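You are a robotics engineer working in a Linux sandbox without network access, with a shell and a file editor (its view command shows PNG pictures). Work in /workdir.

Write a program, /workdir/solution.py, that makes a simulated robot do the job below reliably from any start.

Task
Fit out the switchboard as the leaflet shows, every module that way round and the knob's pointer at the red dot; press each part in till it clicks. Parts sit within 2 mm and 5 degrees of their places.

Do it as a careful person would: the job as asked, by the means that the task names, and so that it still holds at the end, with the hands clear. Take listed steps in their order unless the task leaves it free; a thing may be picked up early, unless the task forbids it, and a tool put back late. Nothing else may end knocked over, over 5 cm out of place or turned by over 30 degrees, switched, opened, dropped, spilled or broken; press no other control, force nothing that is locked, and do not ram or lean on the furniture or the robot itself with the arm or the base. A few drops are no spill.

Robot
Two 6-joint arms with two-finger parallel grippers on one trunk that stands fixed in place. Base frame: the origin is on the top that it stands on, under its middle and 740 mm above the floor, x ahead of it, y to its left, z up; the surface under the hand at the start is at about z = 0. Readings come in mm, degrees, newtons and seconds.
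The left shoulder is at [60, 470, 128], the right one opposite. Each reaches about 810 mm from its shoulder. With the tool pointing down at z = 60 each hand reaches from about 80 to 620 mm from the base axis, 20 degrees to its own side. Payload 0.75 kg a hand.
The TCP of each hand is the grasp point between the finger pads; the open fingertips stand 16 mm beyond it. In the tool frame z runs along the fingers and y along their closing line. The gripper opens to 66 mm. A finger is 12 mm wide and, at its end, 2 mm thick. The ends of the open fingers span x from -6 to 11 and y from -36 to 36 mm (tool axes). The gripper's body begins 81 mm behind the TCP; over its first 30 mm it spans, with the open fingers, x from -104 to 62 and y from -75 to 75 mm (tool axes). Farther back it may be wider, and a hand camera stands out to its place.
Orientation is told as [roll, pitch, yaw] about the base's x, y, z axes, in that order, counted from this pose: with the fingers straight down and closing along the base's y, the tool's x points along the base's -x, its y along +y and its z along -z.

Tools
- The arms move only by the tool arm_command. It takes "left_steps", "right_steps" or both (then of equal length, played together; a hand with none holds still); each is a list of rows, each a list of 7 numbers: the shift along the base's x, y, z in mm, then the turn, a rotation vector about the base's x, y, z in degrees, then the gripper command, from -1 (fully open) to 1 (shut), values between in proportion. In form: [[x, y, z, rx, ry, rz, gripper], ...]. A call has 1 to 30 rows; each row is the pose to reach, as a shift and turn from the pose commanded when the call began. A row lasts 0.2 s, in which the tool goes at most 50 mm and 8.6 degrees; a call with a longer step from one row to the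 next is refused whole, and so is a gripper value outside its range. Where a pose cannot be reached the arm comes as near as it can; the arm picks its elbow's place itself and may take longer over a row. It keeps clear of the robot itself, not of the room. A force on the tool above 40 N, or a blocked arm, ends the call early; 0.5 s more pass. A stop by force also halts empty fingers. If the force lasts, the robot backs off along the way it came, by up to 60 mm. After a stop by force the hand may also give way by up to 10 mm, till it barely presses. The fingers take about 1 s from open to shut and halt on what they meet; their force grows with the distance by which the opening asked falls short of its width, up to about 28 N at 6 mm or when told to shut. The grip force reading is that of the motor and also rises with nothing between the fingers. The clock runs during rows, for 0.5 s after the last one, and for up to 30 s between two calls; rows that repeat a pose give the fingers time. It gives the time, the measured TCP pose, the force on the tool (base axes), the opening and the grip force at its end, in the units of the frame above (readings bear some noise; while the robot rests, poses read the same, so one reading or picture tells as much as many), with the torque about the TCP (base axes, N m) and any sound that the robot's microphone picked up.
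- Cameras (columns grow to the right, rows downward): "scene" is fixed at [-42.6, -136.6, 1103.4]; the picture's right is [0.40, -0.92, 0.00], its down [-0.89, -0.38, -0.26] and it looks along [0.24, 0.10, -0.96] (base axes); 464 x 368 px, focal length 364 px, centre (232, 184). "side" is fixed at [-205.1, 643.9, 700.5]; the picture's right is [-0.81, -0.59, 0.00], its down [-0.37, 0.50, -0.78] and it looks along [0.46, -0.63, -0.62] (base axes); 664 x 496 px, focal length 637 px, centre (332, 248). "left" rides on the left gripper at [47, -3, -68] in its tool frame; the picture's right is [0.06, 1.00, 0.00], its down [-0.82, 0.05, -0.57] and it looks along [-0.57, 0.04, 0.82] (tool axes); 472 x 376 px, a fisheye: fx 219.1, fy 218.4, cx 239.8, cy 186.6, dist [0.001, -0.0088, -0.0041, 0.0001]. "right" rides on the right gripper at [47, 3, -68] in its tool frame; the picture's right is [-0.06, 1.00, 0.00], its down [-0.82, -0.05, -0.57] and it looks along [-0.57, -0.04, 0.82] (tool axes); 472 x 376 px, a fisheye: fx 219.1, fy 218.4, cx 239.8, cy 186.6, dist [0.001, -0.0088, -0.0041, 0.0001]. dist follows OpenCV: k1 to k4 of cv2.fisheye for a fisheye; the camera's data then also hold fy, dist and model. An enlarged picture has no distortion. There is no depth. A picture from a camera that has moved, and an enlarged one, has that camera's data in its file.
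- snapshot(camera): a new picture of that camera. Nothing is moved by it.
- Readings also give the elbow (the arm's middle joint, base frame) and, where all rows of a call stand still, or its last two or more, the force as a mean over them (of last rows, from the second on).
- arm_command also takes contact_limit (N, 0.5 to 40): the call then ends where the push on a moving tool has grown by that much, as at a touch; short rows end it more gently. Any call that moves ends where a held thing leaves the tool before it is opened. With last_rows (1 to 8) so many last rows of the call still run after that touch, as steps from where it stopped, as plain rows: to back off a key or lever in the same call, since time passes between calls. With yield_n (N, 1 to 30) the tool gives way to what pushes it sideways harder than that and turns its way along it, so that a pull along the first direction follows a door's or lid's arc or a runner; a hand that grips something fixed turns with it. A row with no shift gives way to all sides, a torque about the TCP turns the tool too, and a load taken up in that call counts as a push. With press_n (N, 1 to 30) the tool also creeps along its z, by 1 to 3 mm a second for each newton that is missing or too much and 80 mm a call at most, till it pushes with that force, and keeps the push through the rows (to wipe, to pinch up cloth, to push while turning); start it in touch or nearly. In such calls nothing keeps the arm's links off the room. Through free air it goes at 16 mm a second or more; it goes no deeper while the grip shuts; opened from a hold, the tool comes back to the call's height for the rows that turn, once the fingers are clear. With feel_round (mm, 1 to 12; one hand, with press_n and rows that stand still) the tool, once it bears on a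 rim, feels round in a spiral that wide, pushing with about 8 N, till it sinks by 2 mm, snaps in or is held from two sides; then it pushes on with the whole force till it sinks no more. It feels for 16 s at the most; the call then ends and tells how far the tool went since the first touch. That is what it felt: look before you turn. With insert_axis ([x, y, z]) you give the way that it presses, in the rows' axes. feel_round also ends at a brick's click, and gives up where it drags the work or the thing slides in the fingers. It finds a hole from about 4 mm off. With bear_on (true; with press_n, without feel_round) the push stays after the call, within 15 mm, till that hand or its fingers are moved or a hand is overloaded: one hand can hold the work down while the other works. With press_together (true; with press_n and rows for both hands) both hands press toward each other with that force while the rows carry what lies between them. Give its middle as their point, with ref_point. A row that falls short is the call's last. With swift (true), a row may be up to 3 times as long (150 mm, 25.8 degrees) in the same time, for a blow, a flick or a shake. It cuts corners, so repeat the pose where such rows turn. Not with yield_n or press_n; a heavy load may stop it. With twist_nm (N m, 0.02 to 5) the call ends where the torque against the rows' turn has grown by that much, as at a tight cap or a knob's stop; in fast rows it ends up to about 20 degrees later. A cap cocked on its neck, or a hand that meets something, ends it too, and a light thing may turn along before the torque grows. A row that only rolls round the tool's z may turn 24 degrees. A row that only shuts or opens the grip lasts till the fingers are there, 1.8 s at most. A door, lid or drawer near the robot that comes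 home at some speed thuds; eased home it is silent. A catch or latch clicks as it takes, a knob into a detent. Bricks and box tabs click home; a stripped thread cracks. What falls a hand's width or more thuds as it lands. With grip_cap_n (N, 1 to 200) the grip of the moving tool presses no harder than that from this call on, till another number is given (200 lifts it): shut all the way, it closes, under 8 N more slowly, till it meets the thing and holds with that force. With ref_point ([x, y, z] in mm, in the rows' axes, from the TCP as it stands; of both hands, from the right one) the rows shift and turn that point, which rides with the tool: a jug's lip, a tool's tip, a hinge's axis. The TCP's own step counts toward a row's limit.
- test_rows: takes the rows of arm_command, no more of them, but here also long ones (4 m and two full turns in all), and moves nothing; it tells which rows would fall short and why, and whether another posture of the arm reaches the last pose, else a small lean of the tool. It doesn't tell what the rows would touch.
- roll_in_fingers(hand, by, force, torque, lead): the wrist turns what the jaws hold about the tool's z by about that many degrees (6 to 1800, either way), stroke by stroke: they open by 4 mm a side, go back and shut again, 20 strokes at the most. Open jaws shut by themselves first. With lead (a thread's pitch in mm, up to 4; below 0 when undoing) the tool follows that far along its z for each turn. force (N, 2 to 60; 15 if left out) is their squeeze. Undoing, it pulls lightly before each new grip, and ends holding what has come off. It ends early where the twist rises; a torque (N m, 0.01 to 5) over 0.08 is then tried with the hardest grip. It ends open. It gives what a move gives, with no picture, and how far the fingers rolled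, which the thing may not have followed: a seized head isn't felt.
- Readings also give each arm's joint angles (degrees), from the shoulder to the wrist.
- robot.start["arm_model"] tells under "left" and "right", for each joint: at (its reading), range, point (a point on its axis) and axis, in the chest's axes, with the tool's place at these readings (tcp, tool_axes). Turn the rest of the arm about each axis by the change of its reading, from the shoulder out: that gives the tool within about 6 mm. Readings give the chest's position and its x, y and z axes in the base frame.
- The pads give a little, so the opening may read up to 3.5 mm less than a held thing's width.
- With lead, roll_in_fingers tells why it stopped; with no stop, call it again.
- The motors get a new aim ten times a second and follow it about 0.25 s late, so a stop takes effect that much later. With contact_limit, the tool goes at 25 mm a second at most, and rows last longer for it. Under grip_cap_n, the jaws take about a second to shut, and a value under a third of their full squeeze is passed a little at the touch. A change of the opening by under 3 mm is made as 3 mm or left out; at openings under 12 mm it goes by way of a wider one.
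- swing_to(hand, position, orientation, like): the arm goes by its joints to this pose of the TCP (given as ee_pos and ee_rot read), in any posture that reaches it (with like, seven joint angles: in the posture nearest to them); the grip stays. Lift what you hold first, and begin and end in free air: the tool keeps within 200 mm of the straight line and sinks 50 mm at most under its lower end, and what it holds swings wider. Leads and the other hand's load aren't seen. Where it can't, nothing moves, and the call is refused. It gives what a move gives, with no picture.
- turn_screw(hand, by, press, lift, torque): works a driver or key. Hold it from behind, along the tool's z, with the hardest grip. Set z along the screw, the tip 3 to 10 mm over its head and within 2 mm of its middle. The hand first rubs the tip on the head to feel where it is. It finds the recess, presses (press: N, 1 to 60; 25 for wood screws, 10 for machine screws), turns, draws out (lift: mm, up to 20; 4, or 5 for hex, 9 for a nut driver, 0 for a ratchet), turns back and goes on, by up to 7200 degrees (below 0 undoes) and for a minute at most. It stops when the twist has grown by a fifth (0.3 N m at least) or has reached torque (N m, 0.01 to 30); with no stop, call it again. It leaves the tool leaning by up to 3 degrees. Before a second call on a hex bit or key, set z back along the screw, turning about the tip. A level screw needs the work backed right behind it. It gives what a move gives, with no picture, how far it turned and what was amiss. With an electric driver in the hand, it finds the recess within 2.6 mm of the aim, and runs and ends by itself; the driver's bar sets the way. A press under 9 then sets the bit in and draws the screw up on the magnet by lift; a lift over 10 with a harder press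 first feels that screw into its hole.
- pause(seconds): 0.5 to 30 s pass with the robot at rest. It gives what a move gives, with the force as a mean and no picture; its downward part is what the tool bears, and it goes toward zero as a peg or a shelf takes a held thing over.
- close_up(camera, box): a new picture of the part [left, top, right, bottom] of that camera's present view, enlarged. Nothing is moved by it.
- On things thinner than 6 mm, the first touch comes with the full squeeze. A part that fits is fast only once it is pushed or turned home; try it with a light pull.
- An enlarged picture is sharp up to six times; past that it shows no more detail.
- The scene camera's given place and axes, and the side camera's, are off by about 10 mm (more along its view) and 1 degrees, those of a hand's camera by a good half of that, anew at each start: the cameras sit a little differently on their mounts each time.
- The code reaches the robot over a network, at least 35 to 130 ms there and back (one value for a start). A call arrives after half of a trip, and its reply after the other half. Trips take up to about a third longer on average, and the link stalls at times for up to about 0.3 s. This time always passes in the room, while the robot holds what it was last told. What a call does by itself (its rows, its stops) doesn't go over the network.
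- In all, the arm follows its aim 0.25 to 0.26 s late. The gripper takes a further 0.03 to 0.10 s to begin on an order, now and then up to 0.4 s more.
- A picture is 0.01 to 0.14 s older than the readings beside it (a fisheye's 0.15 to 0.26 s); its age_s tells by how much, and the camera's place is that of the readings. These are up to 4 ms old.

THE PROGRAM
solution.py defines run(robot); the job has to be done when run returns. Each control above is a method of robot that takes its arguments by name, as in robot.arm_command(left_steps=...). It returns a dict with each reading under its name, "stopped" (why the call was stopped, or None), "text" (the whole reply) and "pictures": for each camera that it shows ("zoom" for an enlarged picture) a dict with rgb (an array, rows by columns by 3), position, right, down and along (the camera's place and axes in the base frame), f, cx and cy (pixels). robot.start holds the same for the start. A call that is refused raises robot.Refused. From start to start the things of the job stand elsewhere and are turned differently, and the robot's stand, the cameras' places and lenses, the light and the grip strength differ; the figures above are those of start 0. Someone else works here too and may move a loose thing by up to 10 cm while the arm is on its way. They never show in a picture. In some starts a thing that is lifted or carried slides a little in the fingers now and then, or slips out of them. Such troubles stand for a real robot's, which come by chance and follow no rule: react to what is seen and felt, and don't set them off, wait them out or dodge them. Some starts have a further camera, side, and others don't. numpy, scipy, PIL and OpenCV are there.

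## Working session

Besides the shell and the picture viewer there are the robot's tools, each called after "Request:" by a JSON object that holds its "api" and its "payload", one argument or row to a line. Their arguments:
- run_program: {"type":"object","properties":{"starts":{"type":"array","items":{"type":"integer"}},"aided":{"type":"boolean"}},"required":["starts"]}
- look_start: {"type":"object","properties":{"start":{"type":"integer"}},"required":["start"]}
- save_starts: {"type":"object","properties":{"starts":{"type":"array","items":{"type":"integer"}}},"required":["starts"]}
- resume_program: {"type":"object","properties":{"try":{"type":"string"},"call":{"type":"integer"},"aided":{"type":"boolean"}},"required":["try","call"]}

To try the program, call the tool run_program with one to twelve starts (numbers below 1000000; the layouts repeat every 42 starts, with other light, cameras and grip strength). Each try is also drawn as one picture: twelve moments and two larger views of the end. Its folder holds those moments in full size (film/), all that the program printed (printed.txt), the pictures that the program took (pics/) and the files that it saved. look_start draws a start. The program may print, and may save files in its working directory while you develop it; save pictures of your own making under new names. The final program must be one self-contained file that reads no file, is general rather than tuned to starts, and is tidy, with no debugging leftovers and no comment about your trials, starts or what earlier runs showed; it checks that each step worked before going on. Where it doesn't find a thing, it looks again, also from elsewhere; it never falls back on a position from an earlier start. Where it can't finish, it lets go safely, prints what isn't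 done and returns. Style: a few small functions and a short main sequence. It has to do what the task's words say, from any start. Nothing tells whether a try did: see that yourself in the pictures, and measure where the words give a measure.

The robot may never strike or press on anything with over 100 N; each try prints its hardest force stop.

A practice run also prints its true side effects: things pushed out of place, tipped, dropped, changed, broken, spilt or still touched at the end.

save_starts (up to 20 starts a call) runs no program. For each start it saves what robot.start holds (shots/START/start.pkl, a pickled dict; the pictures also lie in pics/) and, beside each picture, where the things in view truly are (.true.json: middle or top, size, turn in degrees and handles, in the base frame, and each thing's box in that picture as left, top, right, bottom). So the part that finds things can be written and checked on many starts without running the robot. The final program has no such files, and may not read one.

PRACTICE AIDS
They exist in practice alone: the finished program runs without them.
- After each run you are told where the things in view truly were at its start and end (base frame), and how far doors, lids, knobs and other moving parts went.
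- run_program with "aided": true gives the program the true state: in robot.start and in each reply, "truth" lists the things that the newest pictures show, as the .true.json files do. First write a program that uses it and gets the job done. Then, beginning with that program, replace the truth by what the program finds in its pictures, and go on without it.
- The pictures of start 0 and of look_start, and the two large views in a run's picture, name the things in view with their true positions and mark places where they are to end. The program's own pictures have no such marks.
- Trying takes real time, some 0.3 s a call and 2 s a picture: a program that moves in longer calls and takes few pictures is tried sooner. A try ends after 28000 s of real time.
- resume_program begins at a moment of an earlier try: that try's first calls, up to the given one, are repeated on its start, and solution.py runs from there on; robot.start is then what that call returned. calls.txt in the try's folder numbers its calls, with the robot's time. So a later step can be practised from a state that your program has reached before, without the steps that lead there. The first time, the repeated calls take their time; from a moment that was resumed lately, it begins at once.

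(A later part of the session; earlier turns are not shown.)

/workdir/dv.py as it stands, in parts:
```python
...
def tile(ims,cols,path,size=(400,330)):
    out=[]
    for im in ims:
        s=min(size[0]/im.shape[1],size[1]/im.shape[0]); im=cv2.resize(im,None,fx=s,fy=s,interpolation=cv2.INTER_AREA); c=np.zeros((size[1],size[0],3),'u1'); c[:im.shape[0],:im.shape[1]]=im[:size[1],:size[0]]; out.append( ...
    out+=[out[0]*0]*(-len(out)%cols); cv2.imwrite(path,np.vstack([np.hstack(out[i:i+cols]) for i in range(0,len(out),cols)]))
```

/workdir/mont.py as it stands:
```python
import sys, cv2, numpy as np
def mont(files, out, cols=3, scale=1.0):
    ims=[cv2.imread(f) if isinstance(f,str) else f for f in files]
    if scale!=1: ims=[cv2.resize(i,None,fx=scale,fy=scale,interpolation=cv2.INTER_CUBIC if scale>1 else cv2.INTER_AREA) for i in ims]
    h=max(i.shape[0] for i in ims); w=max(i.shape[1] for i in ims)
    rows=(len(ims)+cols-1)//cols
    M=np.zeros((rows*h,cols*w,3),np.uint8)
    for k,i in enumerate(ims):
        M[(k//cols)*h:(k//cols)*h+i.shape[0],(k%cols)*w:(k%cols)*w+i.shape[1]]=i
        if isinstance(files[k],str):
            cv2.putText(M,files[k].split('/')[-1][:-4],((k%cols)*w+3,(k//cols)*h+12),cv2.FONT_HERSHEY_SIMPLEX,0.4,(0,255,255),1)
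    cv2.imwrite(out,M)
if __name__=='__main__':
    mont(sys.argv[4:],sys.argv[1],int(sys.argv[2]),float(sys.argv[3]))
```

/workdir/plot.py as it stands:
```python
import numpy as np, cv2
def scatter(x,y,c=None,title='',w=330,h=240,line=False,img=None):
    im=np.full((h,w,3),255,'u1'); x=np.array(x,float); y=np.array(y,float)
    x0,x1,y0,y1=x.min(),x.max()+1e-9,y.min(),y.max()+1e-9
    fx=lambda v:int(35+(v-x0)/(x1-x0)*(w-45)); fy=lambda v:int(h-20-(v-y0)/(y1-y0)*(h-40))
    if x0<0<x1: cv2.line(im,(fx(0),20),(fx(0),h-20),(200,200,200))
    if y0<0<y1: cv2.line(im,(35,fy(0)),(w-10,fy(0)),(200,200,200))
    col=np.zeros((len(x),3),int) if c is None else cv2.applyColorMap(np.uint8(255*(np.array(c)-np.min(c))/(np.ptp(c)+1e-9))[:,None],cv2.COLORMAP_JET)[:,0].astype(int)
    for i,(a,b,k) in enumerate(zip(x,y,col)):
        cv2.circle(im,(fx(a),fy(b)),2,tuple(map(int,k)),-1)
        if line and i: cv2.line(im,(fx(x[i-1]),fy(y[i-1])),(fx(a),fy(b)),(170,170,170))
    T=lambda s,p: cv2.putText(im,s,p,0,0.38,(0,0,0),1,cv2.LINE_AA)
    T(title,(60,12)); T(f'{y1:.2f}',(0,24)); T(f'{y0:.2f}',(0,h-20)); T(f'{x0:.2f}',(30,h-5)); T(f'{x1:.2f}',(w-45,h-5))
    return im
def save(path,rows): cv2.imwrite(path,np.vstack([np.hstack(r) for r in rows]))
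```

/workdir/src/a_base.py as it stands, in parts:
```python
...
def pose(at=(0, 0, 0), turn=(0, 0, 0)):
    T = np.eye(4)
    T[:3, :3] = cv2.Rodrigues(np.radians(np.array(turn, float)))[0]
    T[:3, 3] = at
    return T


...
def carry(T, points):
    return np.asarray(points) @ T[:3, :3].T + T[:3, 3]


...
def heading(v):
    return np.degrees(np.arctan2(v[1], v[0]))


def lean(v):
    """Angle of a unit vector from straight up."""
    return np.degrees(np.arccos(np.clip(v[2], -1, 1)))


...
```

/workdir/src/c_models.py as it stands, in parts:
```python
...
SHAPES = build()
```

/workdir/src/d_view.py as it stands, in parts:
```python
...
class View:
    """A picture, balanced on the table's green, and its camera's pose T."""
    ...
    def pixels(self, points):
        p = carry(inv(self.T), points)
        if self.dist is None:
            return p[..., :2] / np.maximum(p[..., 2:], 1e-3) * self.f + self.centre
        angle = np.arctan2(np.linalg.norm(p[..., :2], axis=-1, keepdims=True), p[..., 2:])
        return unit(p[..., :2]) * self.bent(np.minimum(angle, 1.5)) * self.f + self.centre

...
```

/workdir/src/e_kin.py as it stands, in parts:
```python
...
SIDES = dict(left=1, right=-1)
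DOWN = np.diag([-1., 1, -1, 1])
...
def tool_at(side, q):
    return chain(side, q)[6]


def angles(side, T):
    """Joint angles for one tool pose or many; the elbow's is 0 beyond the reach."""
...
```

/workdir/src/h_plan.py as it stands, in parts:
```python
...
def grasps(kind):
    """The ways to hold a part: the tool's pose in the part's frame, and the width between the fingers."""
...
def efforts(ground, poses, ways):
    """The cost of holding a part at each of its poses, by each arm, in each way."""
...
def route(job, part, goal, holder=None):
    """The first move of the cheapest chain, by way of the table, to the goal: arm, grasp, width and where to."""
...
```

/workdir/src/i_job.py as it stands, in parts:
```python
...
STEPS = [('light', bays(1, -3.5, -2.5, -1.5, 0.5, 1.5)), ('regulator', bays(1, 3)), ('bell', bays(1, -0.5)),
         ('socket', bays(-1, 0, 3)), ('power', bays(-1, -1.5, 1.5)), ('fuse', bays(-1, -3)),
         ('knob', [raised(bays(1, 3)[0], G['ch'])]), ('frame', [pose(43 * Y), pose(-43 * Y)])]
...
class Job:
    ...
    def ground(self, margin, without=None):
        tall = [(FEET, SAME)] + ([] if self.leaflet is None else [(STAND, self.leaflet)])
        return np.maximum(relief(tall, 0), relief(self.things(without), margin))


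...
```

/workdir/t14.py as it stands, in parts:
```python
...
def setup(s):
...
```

```bash
cd /workdir; cat src/i_job.py src/j_handle.py
```

```text
# ---------------------------------------------------------------- what is known of the table

def bays(row, *middles):
    return [pose((x * 22.5, row * 43, -G['bh'])) for x in middles]


# The leaflet's steps: each kind of part with its places in the box's frame.
STEPS = [('light', bays(1, -3.5, -2.5, -1.5, 0.5, 1.5)), ('regulator', bays(1, 3)), ('bell', bays(1, -0.5)),
         ('socket', bays(-1, 0, 3)), ('power', bays(-1, -1.5, 1.5)), ('fuse', bays(-1, -3)),
         ('knob', [raised(bays(1, 3)[0], G['ch'])]), ('frame', [pose(43 * Y), pose(-43 * Y)])]
ON_TABLE, ANY_WAY = (8, 8, 4, 1, 1, 8), (6, 6, 6, 8, 8, 8)


class Part:
    def __init__(self, kind, T):
        self.kind, self.T = kind, T


class Job:
    def __init__(self, robot):
        self.robot, self.arms, self.scene = robot, [Arm(robot, side) for side in SIDES], Camera(robot, 'scene')
        self.box, self.board, self.leaflet, self.parts = None, SHAPES['box'], None, []
        self.bare = np.zeros(GRID.shape[:2], np.uint8)
        self.dice, self.misses, self.last = np.random.default_rng(0), 0, None

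    def things(self, without=None):
        """The shapes and poses of the box and the loose parts."""
        loose = [(SHAPES[p.kind], p.T) for p in self.parts if p is not without]
        return loose if self.box is None else [(self.board, self.box)] + loose

    def ground(self, margin, without=None):
        tall = [(FEET, SAME)] + ([] if self.leaflet is None else [(STAND, self.leaflet)])
        return np.maximum(relief(tall, 0), relief(self.things(without), margin))


def park(job, but=None):
    for arm in job.arms:
        T = pose((330, 560 * SIDES[arm.name], 230), 18 * SIDES[arm.name] * Z) @ DOWN
        if arm is not but and apart(arm.T, T)[0] > 30:
            travel(job, arm, T)


def levelled(box):
    return pose(np.r_[box[:2, 3], 40], heading(box[:3, 0]) * Z)


def sight_box(job):
    """The box's pose as the scene camera shows it."""
    view = job.scene.look()
    guesses = [(job.board, T) for _, T in lying(['box'], (290, -30, 0), 1, range(0, 360, 8))]
    _, box = max(sweep(view, guesses, [], 260, 6), key=lambda found: found[0])
    close = job.scene.zoom(carry(box, job.board.corners), 25)
    box, share = max((lock([close], job.board, T, [], (15, 15, 20, 1, 1, 6), 0.85, 6) for _, T in twins('box', box)),
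                     key=lambda found: found[1])
    note('box', box[:3, 3], heading(box[:3, 0]), share)  #dev
    if share < 0.5:
        raise Miss('the box is not seen')
    return box


def refind_box(job):
    box = levelled(sight_box(job))
    if (apart(box, job.box) > [4, 2]).any():
        job.box = box


def find_box(job):
    """Find the box and the leaflet with the scene camera."""
    box = sight_box(job)
    job.box = levelled(box)
    job.scene.mend = pose(job.box[:3, 3] - box[:3, 3]) @ job.scene.mend
    view = job.scene.look()
    score, _, T = ranked(view, [('leaflet', pose((540, 0, 0), a * Z)) for a in range(-24, 25, 4)], job.things(), 180, 8)[0]
    if score > 20000:
        T, _ = fit([view], SHAPES['leaflet'], T, job.things(), (15, 15, 3, 1, 1, 4), (8, 5, 3))
        job.leaflet = pose(T[:3, 3] * [1, 1, 0], heading(T[:3, 0]) * Z)


def errors_from(arms, sights, box):
    """The joints' offsets, the cameras' mounts and the box's place that explain the sights of the box."""
    def placed(x):
        return stepped(box, np.r_[x[:2], 0, 0, 0, x[2]])

    def residuals(x):
        errors = dict(zip(arms, x[3:].reshape(-1, 12)))
        priors = [x[:3] / [15, 15, 1.5]] + [e / [1.5, 1, 1, 3, 3, 3, 4, 4, 4, 0.6, 0.6, 0.6] for e in errors.values()]
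        seen = [tool_at(arm.name, readings + errors[arm][:6]) @ pose(errors[arm][6:9], errors[arm][9:]) @ sight
                for arm, readings, sight in sights]
        return np.concatenate(priors + [step(placed(x), T) / [0.5, 0.5, 0.5, 0.15, 0.15, 0.15] for T in seen])

    x = solve(residuals, np.zeros(3 + 12 * len(arms)), 3)
    for arm, e in zip(arms, x[3:].reshape(-1, 12)):
        arm.adjust(e[:6], pose(e[6:9], e[9:]))
    return placed(x), np.abs(residuals(x)).max()


def calibrate(job):
    """Look at the box from several sides to learn where each hand truly is."""
    first, sights = job.box, []
    for arm in sorted(job.arms, key=lambda arm: norm(shoulder(arm.name) - first[:3, 3])):
        for T in (T for _ in range(3) for T in lookouts(job, arm, job.box[:3, 3], 6)):
            count = sum(sight[0] is arm for sight in sights)
            if count >= 6:
                break
            travel(job, arm, T)
            view = arm.look()
            _, box = sweep(view, [(job.board, job.box)], arm.fingers(), 20 if count else 90, 4)[0]
            box, share = lock([view], job.board, box, arm.fingers(), (20, 20, 20, 8, 8, 8), 0.9)
            note('  sight', arm.name, round(float(share), 2), step(job.box, box))  #dev
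            if share > 0.82:
                sights.append((arm, arm.readings, inv(arm.T @ arm.mount) @ box))
                job.box, worst = errors_from(job.arms, sights, first)
                note('    worst', worst)  #dev
        park(job)
    shift = job.box @ inv(first)
    job.scene.mend = shift @ job.scene.mend
    job.leaflet = None if job.leaflet is None else shift @ job.leaflet
    note('calibrated', job.box[:3, 3], heading(job.box[:3, 0]), *[np.r_[a.offsets, step(SAME, a.mount)] for a in job.arms])  #dev


def around(spot):
    return spot + 28 * np.array([X, -X, Y, -Y, Z])


def survey(job, camera, ways=3):
    """Bring the list of loose parts up to date with what a camera shows."""
    view = camera.look()
    green = green_cells(view)
    job.bare |= green
    fingers = camera.fingers() if camera in job.arms else []
    job.parts = [p for p in job.parts if green[cells(carry(p.T, SHAPES[p.kind].rims[:, :3]))].mean() < 0.7]
    fixed = fingers + ([] if job.leaflet is None else [(SHAPES['leaflet'], job.leaflet)])
    for side in (300, -300) * (camera is job.scene):
        score, kind, T = ranked(view, lying(['frame'], (330, side, 6), 1, range(0, 180, 5)), job.things() + fixed, 400, 3)[0]
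        if score > 400:
            T, share = lock([camera.zoom(carry(T, SHAPES[kind].corners), 15)], SHAPES[kind], T, job.things(), (8, 8, 3, 3, 3, 4), 0.7, 4)
            note('  frame', round(score), T[:3, 3], round(float(share), 2))  #dev
            job.parts += [Part(kind, T)] * int(share > 0.35)
    for spot in lumps(view, job.things() + fixed):
        others = job.things() + fixed
        kind, T, share = recognise(camera.zoom(around(spot), 22), lying(SMALL, spot, ways), others, 22, ON_TABLE)
        note('  lump', spot[:2], kind, T[:3, 3].round(), round(lean(T[:3, 2])), round(heading(T[:3, 1])), round(float(share), 2))  #dev
        if share > 0.4 and all(norm(p.T[:3, 3] - T[:3, 3]) > 22 for p in job.parts):
            job.parts.append(Part(kind, T))


def search(job, kind):
    """Look for a part of a kind: by the scene camera, then by the hands where the table is not yet explained."""
    def found():
        return any(p.kind == kind for p in job.parts)

    park(job)
    survey(job, job.scene, 6)
    unknown = np.float32((job.bare == 0) & (job.ground(15) == 0) & (GRID[..., 0] > -90) & (GRID[..., 0] < 560) & (np.abs(GRID[..., 1]) < 560))
    for _ in range(12):
        if found():
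            return
        spot = np.r_[GRID.reshape(-1, 2)[cv2.GaussianBlur(unknown, (0, 0), 40 / CELL).argmax()], 0]
        unknown[norm(GRID - spot[:2]) < 110] = 0
        arm = min(job.arms, key=lambda arm: norm(shoulder(arm.name) - spot))
        park(job, arm)
        for T in lookouts(job, arm, spot, 1):
            travel(job, arm, T)
            survey(job, arm, 6)
    if not found():
        job.parts = []
        raise Miss('not found')


# ---------------------------------------------------------------- handling a part

def inspect(job, arm, part):
    """Look closely at a part that should lie under the hand."""
    arm.look()
    corners, others = carry(part.T, SHAPES[part.kind].corners), arm.fingers() + job.things(part)
    if part.kind == 'frame':
        kind, (T, share) = 'frame', lock([arm.wide], SHAPES['frame'], part.T, others, ANY_WAY, 0.85)
    else:
        view = arm.zoom(corners, 14)
        kind, T, share = recognise(view, [(part.kind, part.T)], others, 14, ON_TABLE if corners[:, 2].min() < 15 else ANY_WAY)
        if share < 0.55:
            note('  poor', kind, share)  #dev
            anyhow = recognise(view, lying(SMALL, corners.mean(0) * [1, 1, 0], 6), others, 14, ON_TABLE)
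            kind, T, share = max((kind, T, share), anyhow, key=lambda found: found[2])
    note('  inspect', kind, round(float(share), 2), step(part.T, T))  #dev
    keep(what='inspect', kind=kind, T=T, share=share, cam=arm.wide.T, tool=arm.T, gap=arm.gap, side=arm.name)  #dev
    if share < 0.5:
        job.parts.remove(part)
        raise Miss('it is not where it was')
    part.kind, part.T, wanted = kind, T, part.kind
    if kind != wanted:
        raise Miss('it is another part')


def take(job, part, place):
    """Pick a part up; gives the arm and, if it can't go straight to its place, where to stand it."""
    for looks in range(5):
        arm, grasp, width, stop = route(job, part, job.box @ place)
        hover = raised(part.T @ grasp, HOVER)
        if looks and (apart(arm.T, hover) < [25, 12]).all():
            break
        park(job, arm)
        arm.opening = opening_for(width)
        travel(job, arm, hover)
        inspect(job, arm, part)
    else:
        raise Miss('no steady view of it')
    T, arm.opening = part.T @ grasp, opening_for(width)
    top = carry(part.T, SHAPES[part.kind].corners)[:, 2].max() - carry(T, 16 * Z)[2]
    arm.line(raised(T, min(HOVER - 8, top + 10)))
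    arm.line(raised(T, min(HOVER - 14, top + 4)))
    if not arm.line(T, contact_limit=18):
        raise Miss('the hand met something on the way down')
    note('  down', step(T, arm.T))  #dev
    for _ in range(2):
        if apart(arm.T, T)[0] > 1.6:
            arm.line(T)
            note('  down', step(T, arm.T))  #dev
    arm.grip(0)
    note('  gap', arm.gap, width)  #dev
    if abs(arm.gap + 1 - width) > 3.5:
        arm.grip(opening_for(width))
        raise Miss('it is not gripped well')
    arm.part, arm.hold, arm.width = part, inv(arm.T) @ part.T, arm.gap
    job.parts.remove(part)
    job.bare |= np.uint8(norm(GRID - part.T[:2, 3]) < 45 * (part.kind != 'frame'))
    arm.line(raised(arm.T, HOVER))
    return arm, stop


def check_hold(job, arm):
    """See how the part sits in the fingers."""
    shape = SHAPES[arm.part.kind]
    if arm.gap < arm.width - 8:
        raise Miss('it has slipped out')
    view, T, others = arm.look(), arm.T @ arm.hold, arm.fingers() + job.things()
    if arm.part.kind != 'frame':
        view = arm.zoom(carry(T, shape.corners), 6)
    T, share = lock([view], shape, T, others, (3, 3, 3, 5, 5, 5), 0.75, 5, (14, 8, 5, 3, 3))
    if share < 0.6:
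        note('  poor hold', share)  #dev
        T, share = max((T, share), lock([view], shape, T, others, (10, 10, 10, 25, 25, 25), 0.75, 25), key=lambda found: found[1])
    note('  hold', round(float(share), 2), step(arm.hold, inv(arm.T) @ T))  #dev
    keep(what='hold', kind=arm.part.kind, T=T, share=share, cam=arm.wide.T, tool=arm.T, gap=arm.gap, side=arm.name)  #dev
    if share < 0.4:
        raise Miss('it is not seen in the hand')
    arm.hold, arm.part.T = inv(arm.T) @ T, T


def check_box(job, arm):
    """Find the box in the hand's newest picture."""
    others = arm.fingers() + [(SHAPES[p.kind], p.T) for p in job.parts + [arm.part] if p]
    box, share = lock([arm.wide], job.board, job.box, others, (3, 3, 3, 1, 1, 1), 0.8, 5, (8, 5, 3, 3))
    note('  box', round(float(share), 2), step(job.box, box))  #dev
    keep(what='box', T=box, share=share, cam=arm.wide.T, tool=arm.T, gap=arm.gap, side=arm.name)  #dev
    if share < 0.55:
        raise Miss('the box is not where it was')
    job.box = levelled(box)
    return box


def let_go(job, arm):
    arm.part.T = arm.T @ arm.hold
    job.parts.append(arm.part)
    job.last, arm.part = arm.part, None
    arm.grip(opening_for(arm.width + 1))


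def put_down(job, arm, T):
    """Stand the part on the table."""
    travel(job, arm, raised(T @ inv(arm.hold), HOVER))
    check_hold(job, arm)
    tool = T @ inv(arm.hold)
    arm.line(raised(tool, HOVER - 8))
    if not arm.line(raised(tool, 4), contact_limit=20):
        job.bare[norm(GRID - T[:2, 3]) < 50] = 0
        raise Miss('the spot is taken')
    arm.line(raised(tool, -2))
    note('  put', step(tool, arm.T), arm.reply[arm.name + '_force'])  #dev
    let_go(job, arm)
    job.last.T = T
    arm.line(raised(arm.T, HOVER))


def line_up(job, arm, place, entry):
    """Bring the part by sight to just over its place; gives the pose of that place."""
    foot = SHAPES[arm.part.kind].corners * [1, 1, 0]
    for gap in (16, 10, 6, 4, 2.5, 12, 7, 4, 2.5, None):
        check_hold(job, arm)
        goal = check_box(job, arm) @ place
        off = carry(inv(goal) @ arm.part.T, foot) - foot
        note('  off', step(SAME, inv(goal) @ arm.part.T), norm(off[:, :2]).max().round(2))  #dev
        if gap is None or off[:, 2].max() < entry + 8 and norm(off[:, :2]).max() < 0.9:
            return goal
        arm.line(raised(goal @ inv(arm.hold), entry + min(gap, off[:, 2].min() - entry - 1 if gap < 12 else gap)))


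def insert(job, arm, place):
    """Lower the part into its place until it is guided there; gives the pose of that place."""
    entry = dict(knob=11.4, frame=9.5).get(arm.part.kind, G['bh'])
    travel(job, arm, raised(job.box @ place @ inv(arm.hold), HOVER))
    for _ in range(3):
        goal = line_up(job, arm, place, entry)
        tool = goal @ inv(arm.hold)
        arm.line(raised(tool, entry - 8))
        note('  in', step(SAME, inv(goal) @ arm.T @ arm.hold), arm.reply[arm.name + '_force'], arm.snaps)  #dev
        if arm.T[2, 3] - tool[2, 3] < entry - 3.5:
            arm.line(raised(tool, max(0, entry - 15)), push=2)
            note('  in', step(SAME, inv(goal) @ arm.T @ arm.hold), arm.reply[arm.name + '_force'], arm.snaps)  #dev
            return goal
        arm.line(raised(tool, entry + 22))
    raise Miss('it does not go in')


def press(arm, kind, spot, snaps):
    """Press on a part with the fingertips, harder and harder, until it snaps."""
    opening, top = dict(regulator=(20, G['ch']), knob=(0, 17), frame=(51.5, 8)).get(kind, (0, G['ch'] + 1))
    slant = np.degrees(np.arcsin(np.clip((inv(spot) @ arm.T)[0, 2], -1, 1)))
    facing = min((spot @ turned(Y, -slant) @ turned(Z, a) @ DOWN for a in (0, 180)), key=lambda T: apart(T, arm.T)[1])
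    tool = (arm.T if kind == 'knob' else facing).copy()
    tool[:3, 3] = carry(spot, top * Z) - 16 * tool[:3, 2]
    arm.line(raised(arm.T, max(1, tool[2, 3] + 26 - arm.T[2, 3])))
    arm.grip(opening)
    for height in (18, 12):
        arm.line(raised(tool, height))
    for push in range(4, 62, 4):
        free = arm.line(raised(tool, max(-1, arm.T[2, 3] - tool[2, 3] - 4)), push=push)
        note('  press', push, step(tool, arm.T)[:3], arm.reply[arm.name + '_force'], arm.snaps - snaps)  #dev
        if arm.snaps > snaps or arm.load > 34 or not free:
            break
    arm.line(raised(tool, 30))


def seated(job, arm, part, place):
    """Whether the hand's camera sees the part at its place."""
    arm.grip(66)
    view, shape = arm.look(), SHAPES[part.kind]
    part.T = job.box @ place
    box = check_box(job, arm)
    goal, others = box @ place, arm.fingers() + [(job.board, box)]
    if part.kind != 'frame':
        view = arm.zoom(carry(goal, shape.corners), 8)
    part.T, share = lock([view], shape, goal, others, (2, 2, 5, 4, 4, 4), 0.75, 6, (14, 8, 5, 3, 3))
    note('  seated', round(float(share), 2), step(SAME, inv(goal) @ part.T))  #dev
    keep(what='seated', kind=part.kind, T=part.T, goal=goal, share=share, cam=arm.wide.T, tool=arm.T, gap=arm.gap, side=arm.name)  #dev
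    return share > 0.4 and (apart(goal, part.T) < [3, 5]).all()


def press_home(job, arm, place):
    """Put the held part in and press on its middle, then on its ends, until it snaps and is seen seated."""
    part, snaps = arm.part, arm.snaps
    goal = insert(job, arm, place)
    let_go(job, arm)
    aside = dict(frame=70 * X, knob=0 * X, regulator=0 * X).get(part.kind, 12 * Y)
    for shift in (0, 1, -1):
        press(arm, part.kind, goal @ pose(shift * aside), snaps)
        if arm.snaps > snaps:
            break
    if not seated(job, arm, part, place):
        raise Miss('it is not seated')
    note('FITTED', part.kind, arm.snaps - snaps, arm.reply['time'])  #dev
    job.parts.remove(part)
    job.board = Shape(*job.board.pieces, *[p.moved(place) for p in SHAPES[part.kind].pieces])


# ---------------------------------------------------------------- the job

def advance(job, kind, place):
    """Make one move toward having a part of the kind at its place; True once it is there."""
    arm = next((arm for arm in job.arms if arm.part), None)
    if arm:
        check_hold(job, arm)
        stop = route(job, arm.part, job.box @ place, arm)[3]
    else:
        if not any(p.kind == kind for p in job.parts):
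            search(job, kind)
        parts = sorted((p for p in job.parts if p.kind == kind), key=lambda p: (p is not job.last, -p.T[1, 3]))
        arm, stop = take(job, parts[job.misses // 2 % len(parts)], place)
    if stop is None:
        press_home(job, arm, place)
    else:
        put_down(job, arm, stop)
    return stop is None


def recover(job):
    """After a miss: get clear, and look at everything anew."""
    for arm in job.arms:
        if arm.part and arm.gap < arm.width - 8:
            arm.part = None
            arm.grip(66)
        if arm.T[2, 3] < 120:
            arm.line(raised(arm.T, 40))
    park(job)
    refind_box(job)
    survey(job, job.scene, 6)


def fit_in(job, kind, place):
    """Bring a part of a kind to its place and press it home, trying again after a miss."""
    job.misses, missed = 0, False
    for _ in range(20):
        try:
            if missed:
                recover(job)
            missed = False
            if advance(job, kind, place):
                return True
        except (Miss, job.robot.Refused) as miss:
            note('MISS', kind, miss)  #dev
            job.misses, missed = job.misses + 1, True
            if job.misses > 7:  #dev
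                break  #dev
    return False


def run(robot):
    job = Job(robot)
    park(job)
    find_box(job)
    calibrate(job)
    survey(job, job.scene)
    for kind, places in STEPS:
        for place in sorted(places, key=lambda place: -(job.box @ place)[1, 3]):
            if not fit_in(job, kind, place):
                print('Not done:', kind)
                return
    park(job)
```

```bash
cd /workdir; cat dv.py; cat t14.py; cat exp5.py; cat a6.py; cat a7.py; ls runs
```

```text
# dev helpers: load the sources into one namespace
import glob, pickle, json, sys, time
for _f in sorted(glob.glob('/workdir/src/*.py')): exec(compile(open(_f).read(), _f, 'exec'))
from mont import mont
def note(*a): print(*[f"{x:.2f}" if isinstance(x,(float,np.floating)) else x for x in a])
def keep(**k): pass
np.set_printoptions(precision=2, suppress=True, linewidth=170)
def draw(view, items, scale=1, others=(), img=None):
    im = np.clip(view.rgb[..., ::-1],0,255).astype('u1').copy() if img is None else img
    if img is None and scale != 1: im = cv2.resize(im, None, fx=scale, fy=scale, interpolation=cv2.INTER_CUBIC)
    for shape, T in items:
        _, p, u, n, a, b = outline(view, shape, T, list(others))
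        for x in u: cv2.circle(im, tuple(np.round(((x + .5) * scale - .5)*8).astype(int)), 6, (255, 0, 255), -1, cv2.LINE_AA, 3)
    return im
KIND={'light':'light','bell':'bell','power':'power','socket':'socket','fuse':'fuse','fan':'regulator','regulator':'knob','cover':'frame','switch':'box'}
def kind_of(t): return KIND[t['name'].split()[0]]
def true_poses(t):
    k=kind_of(t); c=np.array(t['centre']); R=turned(Z,t['yaw'])
    if k=='box': return [pose([c[0],c[1],40])@R@pose((0,-11,0))]
    h=t['size'][2]/2
    if t['tilt']>45: return [pose(c)@R@turned(Y,s*t['tilt'])@pose((0,0,-h)) for s in (1,-1)]
    return [pose(c)@R@pose((0,0,-h))]
def tool_of(e):
    T=np.eye(4); T[:3,:3]=e['R']; T[:3,3]=e['p']; return T
from scipy.spatial import cKDTree
def bundle(obs, names, iters=3, reach=4, verbose=True):
    """obs: list of dict(views, kind, T, others, sigma[, subs]); refines G[names] and the poses."""
    for it in range(iters):
        S0=build(); SS=[]
        for n in names:
            G[n]+=0.02; SS.append(build()); G[n]-=0.02
        kinds={o['kind'] for o in obs}|{k for o in obs for k,_ in o.get('subs',[])}
        maps={}
        for k in kinds:
            key=lambda r: np.c_[r[:,:3],(r[:,6:9]+r[:,9:12])*2]
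            maps[k]=[S[k].rims[cKDTree(key(S[k].rims)).query(key(S0[k].rims))[1]]-S0[k].rims for S in SS]
        H=np.diag([1/25.]*len(names)); g=np.zeros(len(names)); res=[]
        for o in obs:
            subs=o.get('subs',[(o['kind'],np.eye(4))]); rows=[]
            for rep in range(2):
              rows=[]
              for i,(k,P) in enumerate(subs):
                T=o['T']@P; oth=list(o['others'])+[(S0[kk],o['T']@PP) for j,(kk,PP) in enumerate(subs) if j!=i]
                for v in o['views']:
                    idx,p,u,n,a,b=outline(v,S0[k],T,oth)
                    if 'keep' in o:
                        m=o['keep'](p); idx,p,u,n,a,b=[x[m] for x in (idx,p,u,n,a,b)]
                    if len(p)<3: continue
                    off,c=edges(v,u,n,a,b,reach)
                    f=lambda TT,pp: ((v.pixels(carry(TT@P,pp))-u)*n).sum(1)
                    Jp=np.stack([f(stepped(o['T'],0.01*d),p)/0.01 for d in np.eye(6)],1)
                    r=S0[k].rims[idx]; outv=(p-r[:,:3])/np.maximum(r[:,12:],1e-9)
                    Js=np.stack([f(o['T'],p+m[idx,:3]+outv*m[idx,12:])/0.02 for m in maps[k]],1) if rep else np.zeros((len(p),len(names)))
                    rows.append(np.c_[Jp,Js,-off,c])
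              if not rows: break
              A=np.vstack(rows); J=A[:,:-2]; r=A[:,-2]; w=A[:,-1]/(1+(r/(reach/3))**2)**2
              HH=J.T@(J*w[:,None]); gg=J.T@(w*r); HH[:6,:6]+=np.diag(np.array(o['sigma'],float)**-2)
              if 'T0' in o: gg[:6]+=step(o['T0'],o['T'])*np.array(o['sigma'],float)**-2
              o['T']=stepped(o['T'],-np.linalg.solve(HH[:6,:6],gg[:6]))
            if not rows: continue
            K=np.linalg.solve(HH[:6,:6],HH[:6,6:]); H+=HH[6:,6:]-HH[6:,:6]@K; g+=gg[6:]-K.T@gg[:6]
            res.append(np.median(np.abs(r[A[:,-1]>0.1])) if (A[:,-1]>0.1).any() else 9)
        d=-np.linalg.solve(H,g)
        for n,x in zip(names,d): G[n]+=x
        if verbose: print('res',np.round(np.median(res),3),' '.join(f'{n}={G[n]:.2f}' for n in names))
    print('sd',' '.join(f'{n}={s:.2f}' for n,s in zip(names,np.sqrt(np.diag(np.linalg.inv(H))))))
    SHAPES.update(build())
def fingers_of(tool,gap): return [(SHAPES['finger'],tool@pose((0,gap/2,0))),(SHAPES['finger'],tool@turned(Z,180)@pose((0,gap/2,0)))]
def load(run):
    R=pickle.load(open(run+'/rec.pkl','rb')); return R['log'],R['kept']
def pic(L,i):
    n,k,r=L[i]; p=dict(list(r['pictures'].values())[0]); p['rgb']=cv2.imdecode(p['rgb'],1); return p
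def views_of(L,k):
    """wide and newest view for a kept record"""
    i=k['call']; j=max(n for n in range(i+1) if L[n][0]=='snapshot')
    w=View(pic(L,j)); m=k['cam']@inv(w.T); w.T=k['cam']
    if L[i][0]=='close_up' and k['what']!='box':
        z=View(pic(L,i),w.gain); z.T=m@z.T; return w,z
    return w,w
def tile(ims,cols,path,size=(400,330)):
    out=[]
    for im in ims:
        s=min(size[0]/im.shape[1],size[1]/im.shape[0]); im=cv2.resize(im,None,fx=s,fy=s,interpolation=cv2.INTER_AREA); c=np.zeros((size[1],size[0],3),'u1'); c[:im.shape[0],:im.shape[1]]=im[:size[1],:size[0]]; out.append(c)
    out+=[out[0]*0]*(-len(out)%cols); cv2.imwrite(path,np.vstack([np.hstack(out[i:i+cols]) for i in range(0,len(out),cols)]))
from dv import *
class Fake:
    def __init__(s,st): s.start=st
def setup(s):
    st=pickle.load(open(f'shots/{s}/start.pkl','rb')); job=Job(Fake(st)); th={}
    for cam in ('scene','side','left','right'):
        for t in json.load(open(f'shots/{s}/pics/000_{cam}.true.json'))['things']: th[(t['name'],tuple(t['centre']))]=t
    for t in th.values():
        if kind_of(t)=='box': job.box=true_poses(t)[0]
        else: job.parts.append(Part(kind_of(t),true_poses(t)[0] if t['tilt']<45 or kind_of(t)=='frame' else pose((*t['centre'][:2],0),t['yaw']*Z)@RESTS[kind_of(t)][1+s%2]))
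    v=View(st['pictures']['scene'])
    sl,k,T=ranked(v,[('leaflet',pose((540,0,0),a*Z)) for a in range(-24,25,4)],[],180,8)[0]
    job.leaflet,_=fit([v],SHAPES['leaflet'],T,[],(15,15,1,.1,.1,4),(8,5,3))
    job.bare[(GRID[...,0]>-70)&(GRID[...,0]<700)&(np.abs(GRID[...,1])<600)]=1
    return job
if __name__=='__main__':
  note=lambda *a:None
  import dv; dv.note=note
  for s in range(int(sys.argv[1]),42,int(sys.argv[2])):
    job=setup(s); out=[]; t0=time.time()
    for arm in job.arms:
        arm.q=angles(arm.name,pose((330,560*SIDES[arm.name],230))@DOWN); arm.T=tool_at(arm.name,arm.q)
        def play(path,arm=arm,**k): arm.q=path[-1]; arm.T=tool_at(arm.name,arm.q); return True
        arm.play=play
    for kind,places in STEPS:
        for place in sorted(places,key=lambda p:-(job.box@p)[1,3]):
            part=max((p for p in job.parts if p.kind==kind),key=lambda p:p.T[1,3]); goal=job.box@place; w=''
            try:
                for k in range(6):
                    arm,g,width,target=route(job,part,goal); w+=arm.name[0]; target=goal if target is None else target
                    park(job,arm); arm.gap=arm.opening=opening_for(width); travel(job,arm,raised(part.T@g,HOVER)); arm.part,arm.hold,arm.gap=part,inv(g),width; job.parts.remove(part)
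                    try: travel(job,arm,raised(target@g,HOVER))
                    finally: arm.part=None; job.parts.append(part)
                    part.T=target
                    if target is goal: w+=str(int(lean(-g[:3,2]).round())) if lean(-g[:3,2])>1 else ''; break
            except Miss as e: w+='!!!'+kind+':'+str(e)
            out.append(w); job.parts.remove(part); job.board=Shape(*job.board.pieces,*[p.moved(place) for p in SHAPES[kind].pieces])
    print(s,round(time.time()-t0),' '.join(out),flush=True)

STEPS = [s for s in STEPS if s[0] in ('regulator', 'knob', 'frame')]
from dv import *
R=pickle.load(open(sys.argv[1]+'/rec.pkl','rb')); L=R['log']
for k in R['kept']:
    if k.get('kind')=='knob' and int(sys.argv[2])<=k['call']<=int(sys.argv[3]):
        t={kind_of(x):x for x in L[k['call']][2]['truth']}
        print(k['call'],k['what'],carry(k['T'],8.5*Z).round(1),round(lean(k['T'][:3,2])),round(heading(k['T'][:3,0])),'true',*[(t[n]['centre'],t[n]['tilt'],t[n]['yaw']) for n in ('knob','regulator') if n in t])
from dv import *
ims=[]
for a in sys.argv[1:]:
    run,calls=a.split(':'); L,K=load('runs/'+run)
    for c in map(int,calls.split(',')):
        k=[k for k in K if k['call']==c and (k['what']!='box' or c<0)][0]; w,z=views_of(L,k)
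        im=draw(z,[(SHAPES[k['kind']],k['T'])],others=fingers_of(k['tool'],k['gap'])); cv2.putText(im,f"{c} {k['what']} {k['share']:.2f}",(5,25),0,0.9,(0,255,255),2); ims.append(im)
tile(ims,4,'v/a7.png')
002_start1
005_start0
006_start0
007_start21
007_start24
007_start8
008_start21
008_start24
008_start8
009_start23
010_start2
010_start23
011_start8
012_start8
013_start1
013_start2
014_start2
014_start3
014_start8
015_start2
016_start2
016_start5
```

```bash
cd /workdir; cat > t15.py <<'EOF'
from t14 import *
import dv
note=lambda *a:None; dv.note=note
ims=[]
for s in map(int,sys.argv[1:]):
    job=setup(s); st=job.robot.start; v=View(st['pictures']['scene'])
    for arm in job.arms:
        arm.q=angles(arm.name,pose((330,560*SIDES[arm.name],230))@DOWN); arm.T=tool_at(arm.name,arm.q)
    for p in job.parts:
        if p.kind=='frame': continue
        ways=grasps(p.kind); g=job.ground(3,p)
        c=efforts(g,[p.T],ways)[0]
        tools=p.T@np.array([w for w,_ in ways])
        ok=np.isfinite(c)
        place=dict(STEPS)[p.kind][0]
        try: route(job,p,job.box@place); good=True
        except Miss: good=False
        if not good:
            mid=carry(p.T,SHAPES[p.kind].middle)
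            print(s,p.kind,mid.round(),'lean',round(lean(p.T[:3,2])),'z heading',round(heading(p.T[:3,2])),'grasps',ok.sum(1), [ (round(lean(-tools[i][:3,2])),round(lean(-(ways[i][0])[:3,2])),ways[i][1].round()) for i in np.flatnonzero(ok.any(0))][:8])
            u=v.pixels(mid); im=np.clip(v.rgb[...,::-1],0,255).astype('u1'); im=cv2.copyMakeBorder(im,60,60,60,60,0); x,y=u.round().astype(int)+60
            cv2.circle(im,(x,y),14,(255,0,255),1); im=cv2.resize(im[y-55:y+55,x-55:x+55],None,fx=3,fy=3,interpolation=cv2.INTER_CUBIC); cv2.putText(im,f'{s} {p.kind}',(5,20),0,0.7,(0,255,255),2); ims.append(im)
tile(ims,4,'v/t15.png',(330,330))
EOF
python3 t15.py 1 2 3 11 14 17 32 40 9 18 38
```

```text
1 light [ 172. -379.   11.] lean 84 z heading 52 grasps [0 0] []
2 light [198. 383.  11.] lean 84 z heading -131 grasps [0 0] []
3 light [90. 13. 11.] lean 84 z heading 108 grasps [0 0] []
11 light [  5. 322.  11.] lean 84 z heading 145 grasps [0 0] []
14 light [173. 343.  11.] lean 84 z heading -139 grasps [0 0] []
17 light [200. 382.  11.] lean 84 z heading 128 grasps [0 0] []
32 light [ 144. -353.   11.] lean 84 z heading -46 grasps [0 0] []
40 light [154. 355.  11.] lean 84 z heading 168 grasps [0 0] []
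9 power [ 93. 331.  11.] lean 84 z heading -150 grasps [0 0] []
9 power [ 153. -337.   11.] lean 84 z heading 144 grasps [0 0] []
18 power [ 179. -412.   11.] lean 84 z heading -84 grasps [0 0] []
38 power [ 211. -417.   11.] lean 84 z heading -97 grasps [0 0] []
```

View /workdir/v/t15.png

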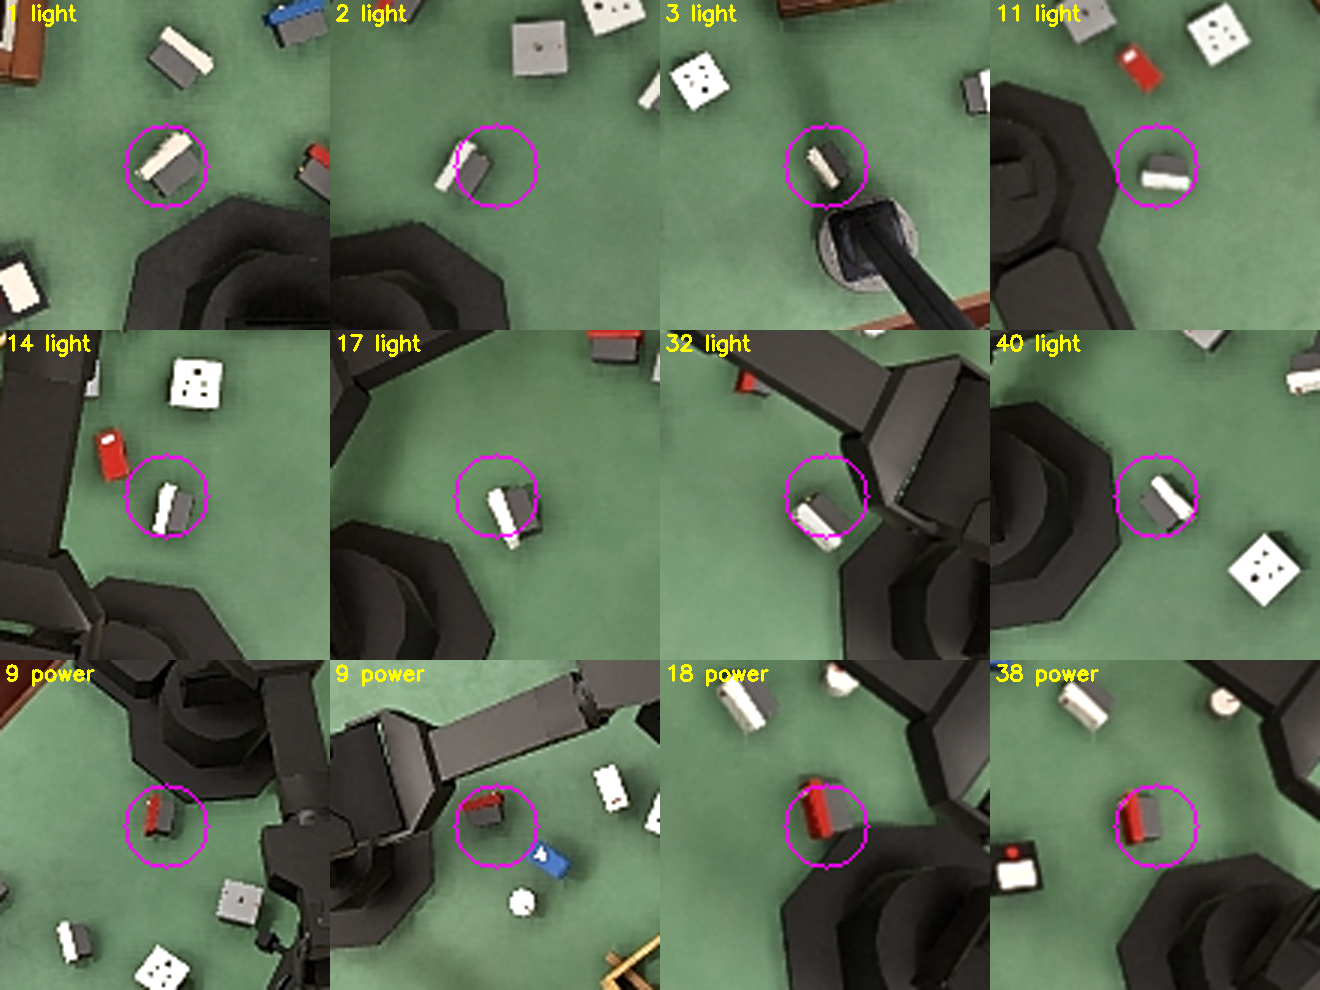

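```bash
cd /workdir; cat a9.py | head -60; cat exp6.py
```

```text
from dv import *
from plot import *
from scipy.optimize import least_squares
D=pickle.load(open('reach.pkl','rb'))
B=[d for d in D if d[3]==1 and 'body' in d[4]]; F=[d for d in D if d[3]==0]
P=dict(rx0=-38,rx1=35,ry=75,rz0=-81,rz1=-111, mx=-104,my=17,mz0=-85,mz1=-120, cx=62,cy=14,cz0=-62,cz1=-90, wr=35,wz=-200, fx=20,fy=50,fz=-45,
       pr=32,px=0,pz=70,ps=0.33,fr=52,fh=45, br=100,bh=175,bx=0, ux=0,ur=60,uh=200,fr2=0)
names=list(P)
def boxpts(x0,x1,y,z0,z1,n=(5,7)):
    xs=np.linspace(x0,x1,n[0]); ys=np.linspace(-y,y,n[1])
    return [(a,b,c) for i,a in enumerate(xs) for j,b in enumerate(ys) for c in (z0,(z0+z1)/2,z1) if i in(0,n[0]-1) or j in (0,n[1]-1)]
def hand(p):
    return np.array(boxpts(p['rx0'],p['rx1'],p['ry'],p['rz0'],p['rz1'],(5,9))+boxpts(p['mx'],p['rx0'],p['my'],p['mz0'],p['mz1'],(4,3))+boxpts(p['rx1'],p['cx'],p['cy'],p['cz0'],p['cz1'],(2,3))
      +[(p['wr']*np.cos(a),p['wr']*np.sin(a),z) for a in np.radians(range(0,360,30)) for z in np.linspace(-120,p['wz'],4)]
      +[(a*x,b*y,z) for a in(-1,1) for b in(-1,1) for x,y,z in((6,36,16),(p['fx'],p['fy'],p['fz']),((6+p['fx'])/2,(36+p['fy'])/2,(16+p['fz'])/2))])
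def cyl(r,z,R,H): 
    a,b=r-R,z-H; return np.hypot(np.maximum(a,0),np.maximum(b,0))+np.minimum(np.maximum(a,b),0)
def clear(p,T):
    w=hand(p)@T[:,:3,:3].swapaxes(1,2)+T[:,None,:3,3]; x,y,z=np.moveaxis(w,-1,0)
    ax=unit(np.array([-p['ps'],0,1])); v=w-[p['px'],0,p['pz']]; pole=norm(v-np.maximum(v@ax,0)[...,None]*ax)-p['pr']
    return np.min([pole,cyl(np.hypot(x,y),z,p['fr'],p['fh']),cyl(np.hypot(x-60-p['bx'],np.abs(y)-470),z,p['br'],p['bh']),cyl(np.hypot(x-60-p['ux'],np.abs(y)-470),z,p['ur'],p['uh'])],0).min(1)
TB=np.array([d[2] for d in B]); TF=np.array([d[2] for d in F]); x0=np.array([P[n] for n in names],float)
sg=np.array([0.02 if n=='ps' else 0.3 if n in('ry','mx','rz0') else 8 for n in names])
def res(x):
    p=dict(zip(names,x)); return np.r_[clear(p,TB),np.minimum(clear(p,TF),0),(x-x0)/sg]
x=least_squares(res,x0,loss='soft_l1',f_scale=2,max_nfev=25,x_scale=sg).x; p=dict(zip(names,x)); print({k:round(float(v),2) for k,v in p.items()})
r=clear(p,TB); m=np.array([d[1] for d in B])
for k in (m,~m): print(np.percentile(r[k],[0,1,5,25,50,75,95,99,100]))
for i in np.argsort(-r)[:12]: T=TB[i]; print(B[i][0],B[i][1],T[:3,3].round(),T[:3,2],round(r[i]),angles(B[i][0],T).round())

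import re
def run(robot):
    job = Job(robot); park(job)
    dice = np.random.default_rng(int(abs(robot.start['left_ee_pos'][0] * 10))); out = []
    t0 = time.time()
    while time.time() - t0 < 330:
        arm = job.arms[dice.integers(2)]; s = SIDES[arm.name]
        C = tool_at(arm.name, arm.aimed)
        mast = dice.random() < 0.6
        centre = np.zeros(3) if mast else shoulder(arm.name) * [1, 1, 0]
        a = np.radians(dice.uniform(-50, 135) if mast else dice.uniform(-130, 30))
        d = np.array([np.cos(a), s * np.sin(a), 0]); z = dice.choice([18, 35, 80, 140], p=[.45, .25, .2, .1])
        tilt = 0 if dice.random() < 0.3 else dice.uniform(-50, 50)
        R = turned(Z, dice.uniform(-180, 180)) @ turned(Y, tilt) @ DOWN
        poses = np.array([pose(centre + d * r + z * Z) @ R for r in np.arange(260, 50, -9)])
        q = angles(arm.name, poses); ok = within(q, 20)
        if not ok[:8].all(): continue
        n = len(ok) if ok.all() else ok.argmin(); poses = poses[:n]
        top = angles(arm.name, raised(poses[0], 100))
        lead = [tool_at(arm.name, a) for a in np.linspace(arm.q, top, 6)[1:]]
        try: r = robot.test_rows(**{arm.name + '_steps': [[*map(float, step(C, T)), -1.0] for T in [*lead, *poses]]})
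        except robot.Refused as e: continue
        out.append((arm.name, mast, poses, r['text']))
    pickle.dump(out, open('reach.pkl', 'wb')); print(len(out)); REC[0].log.clear()
```

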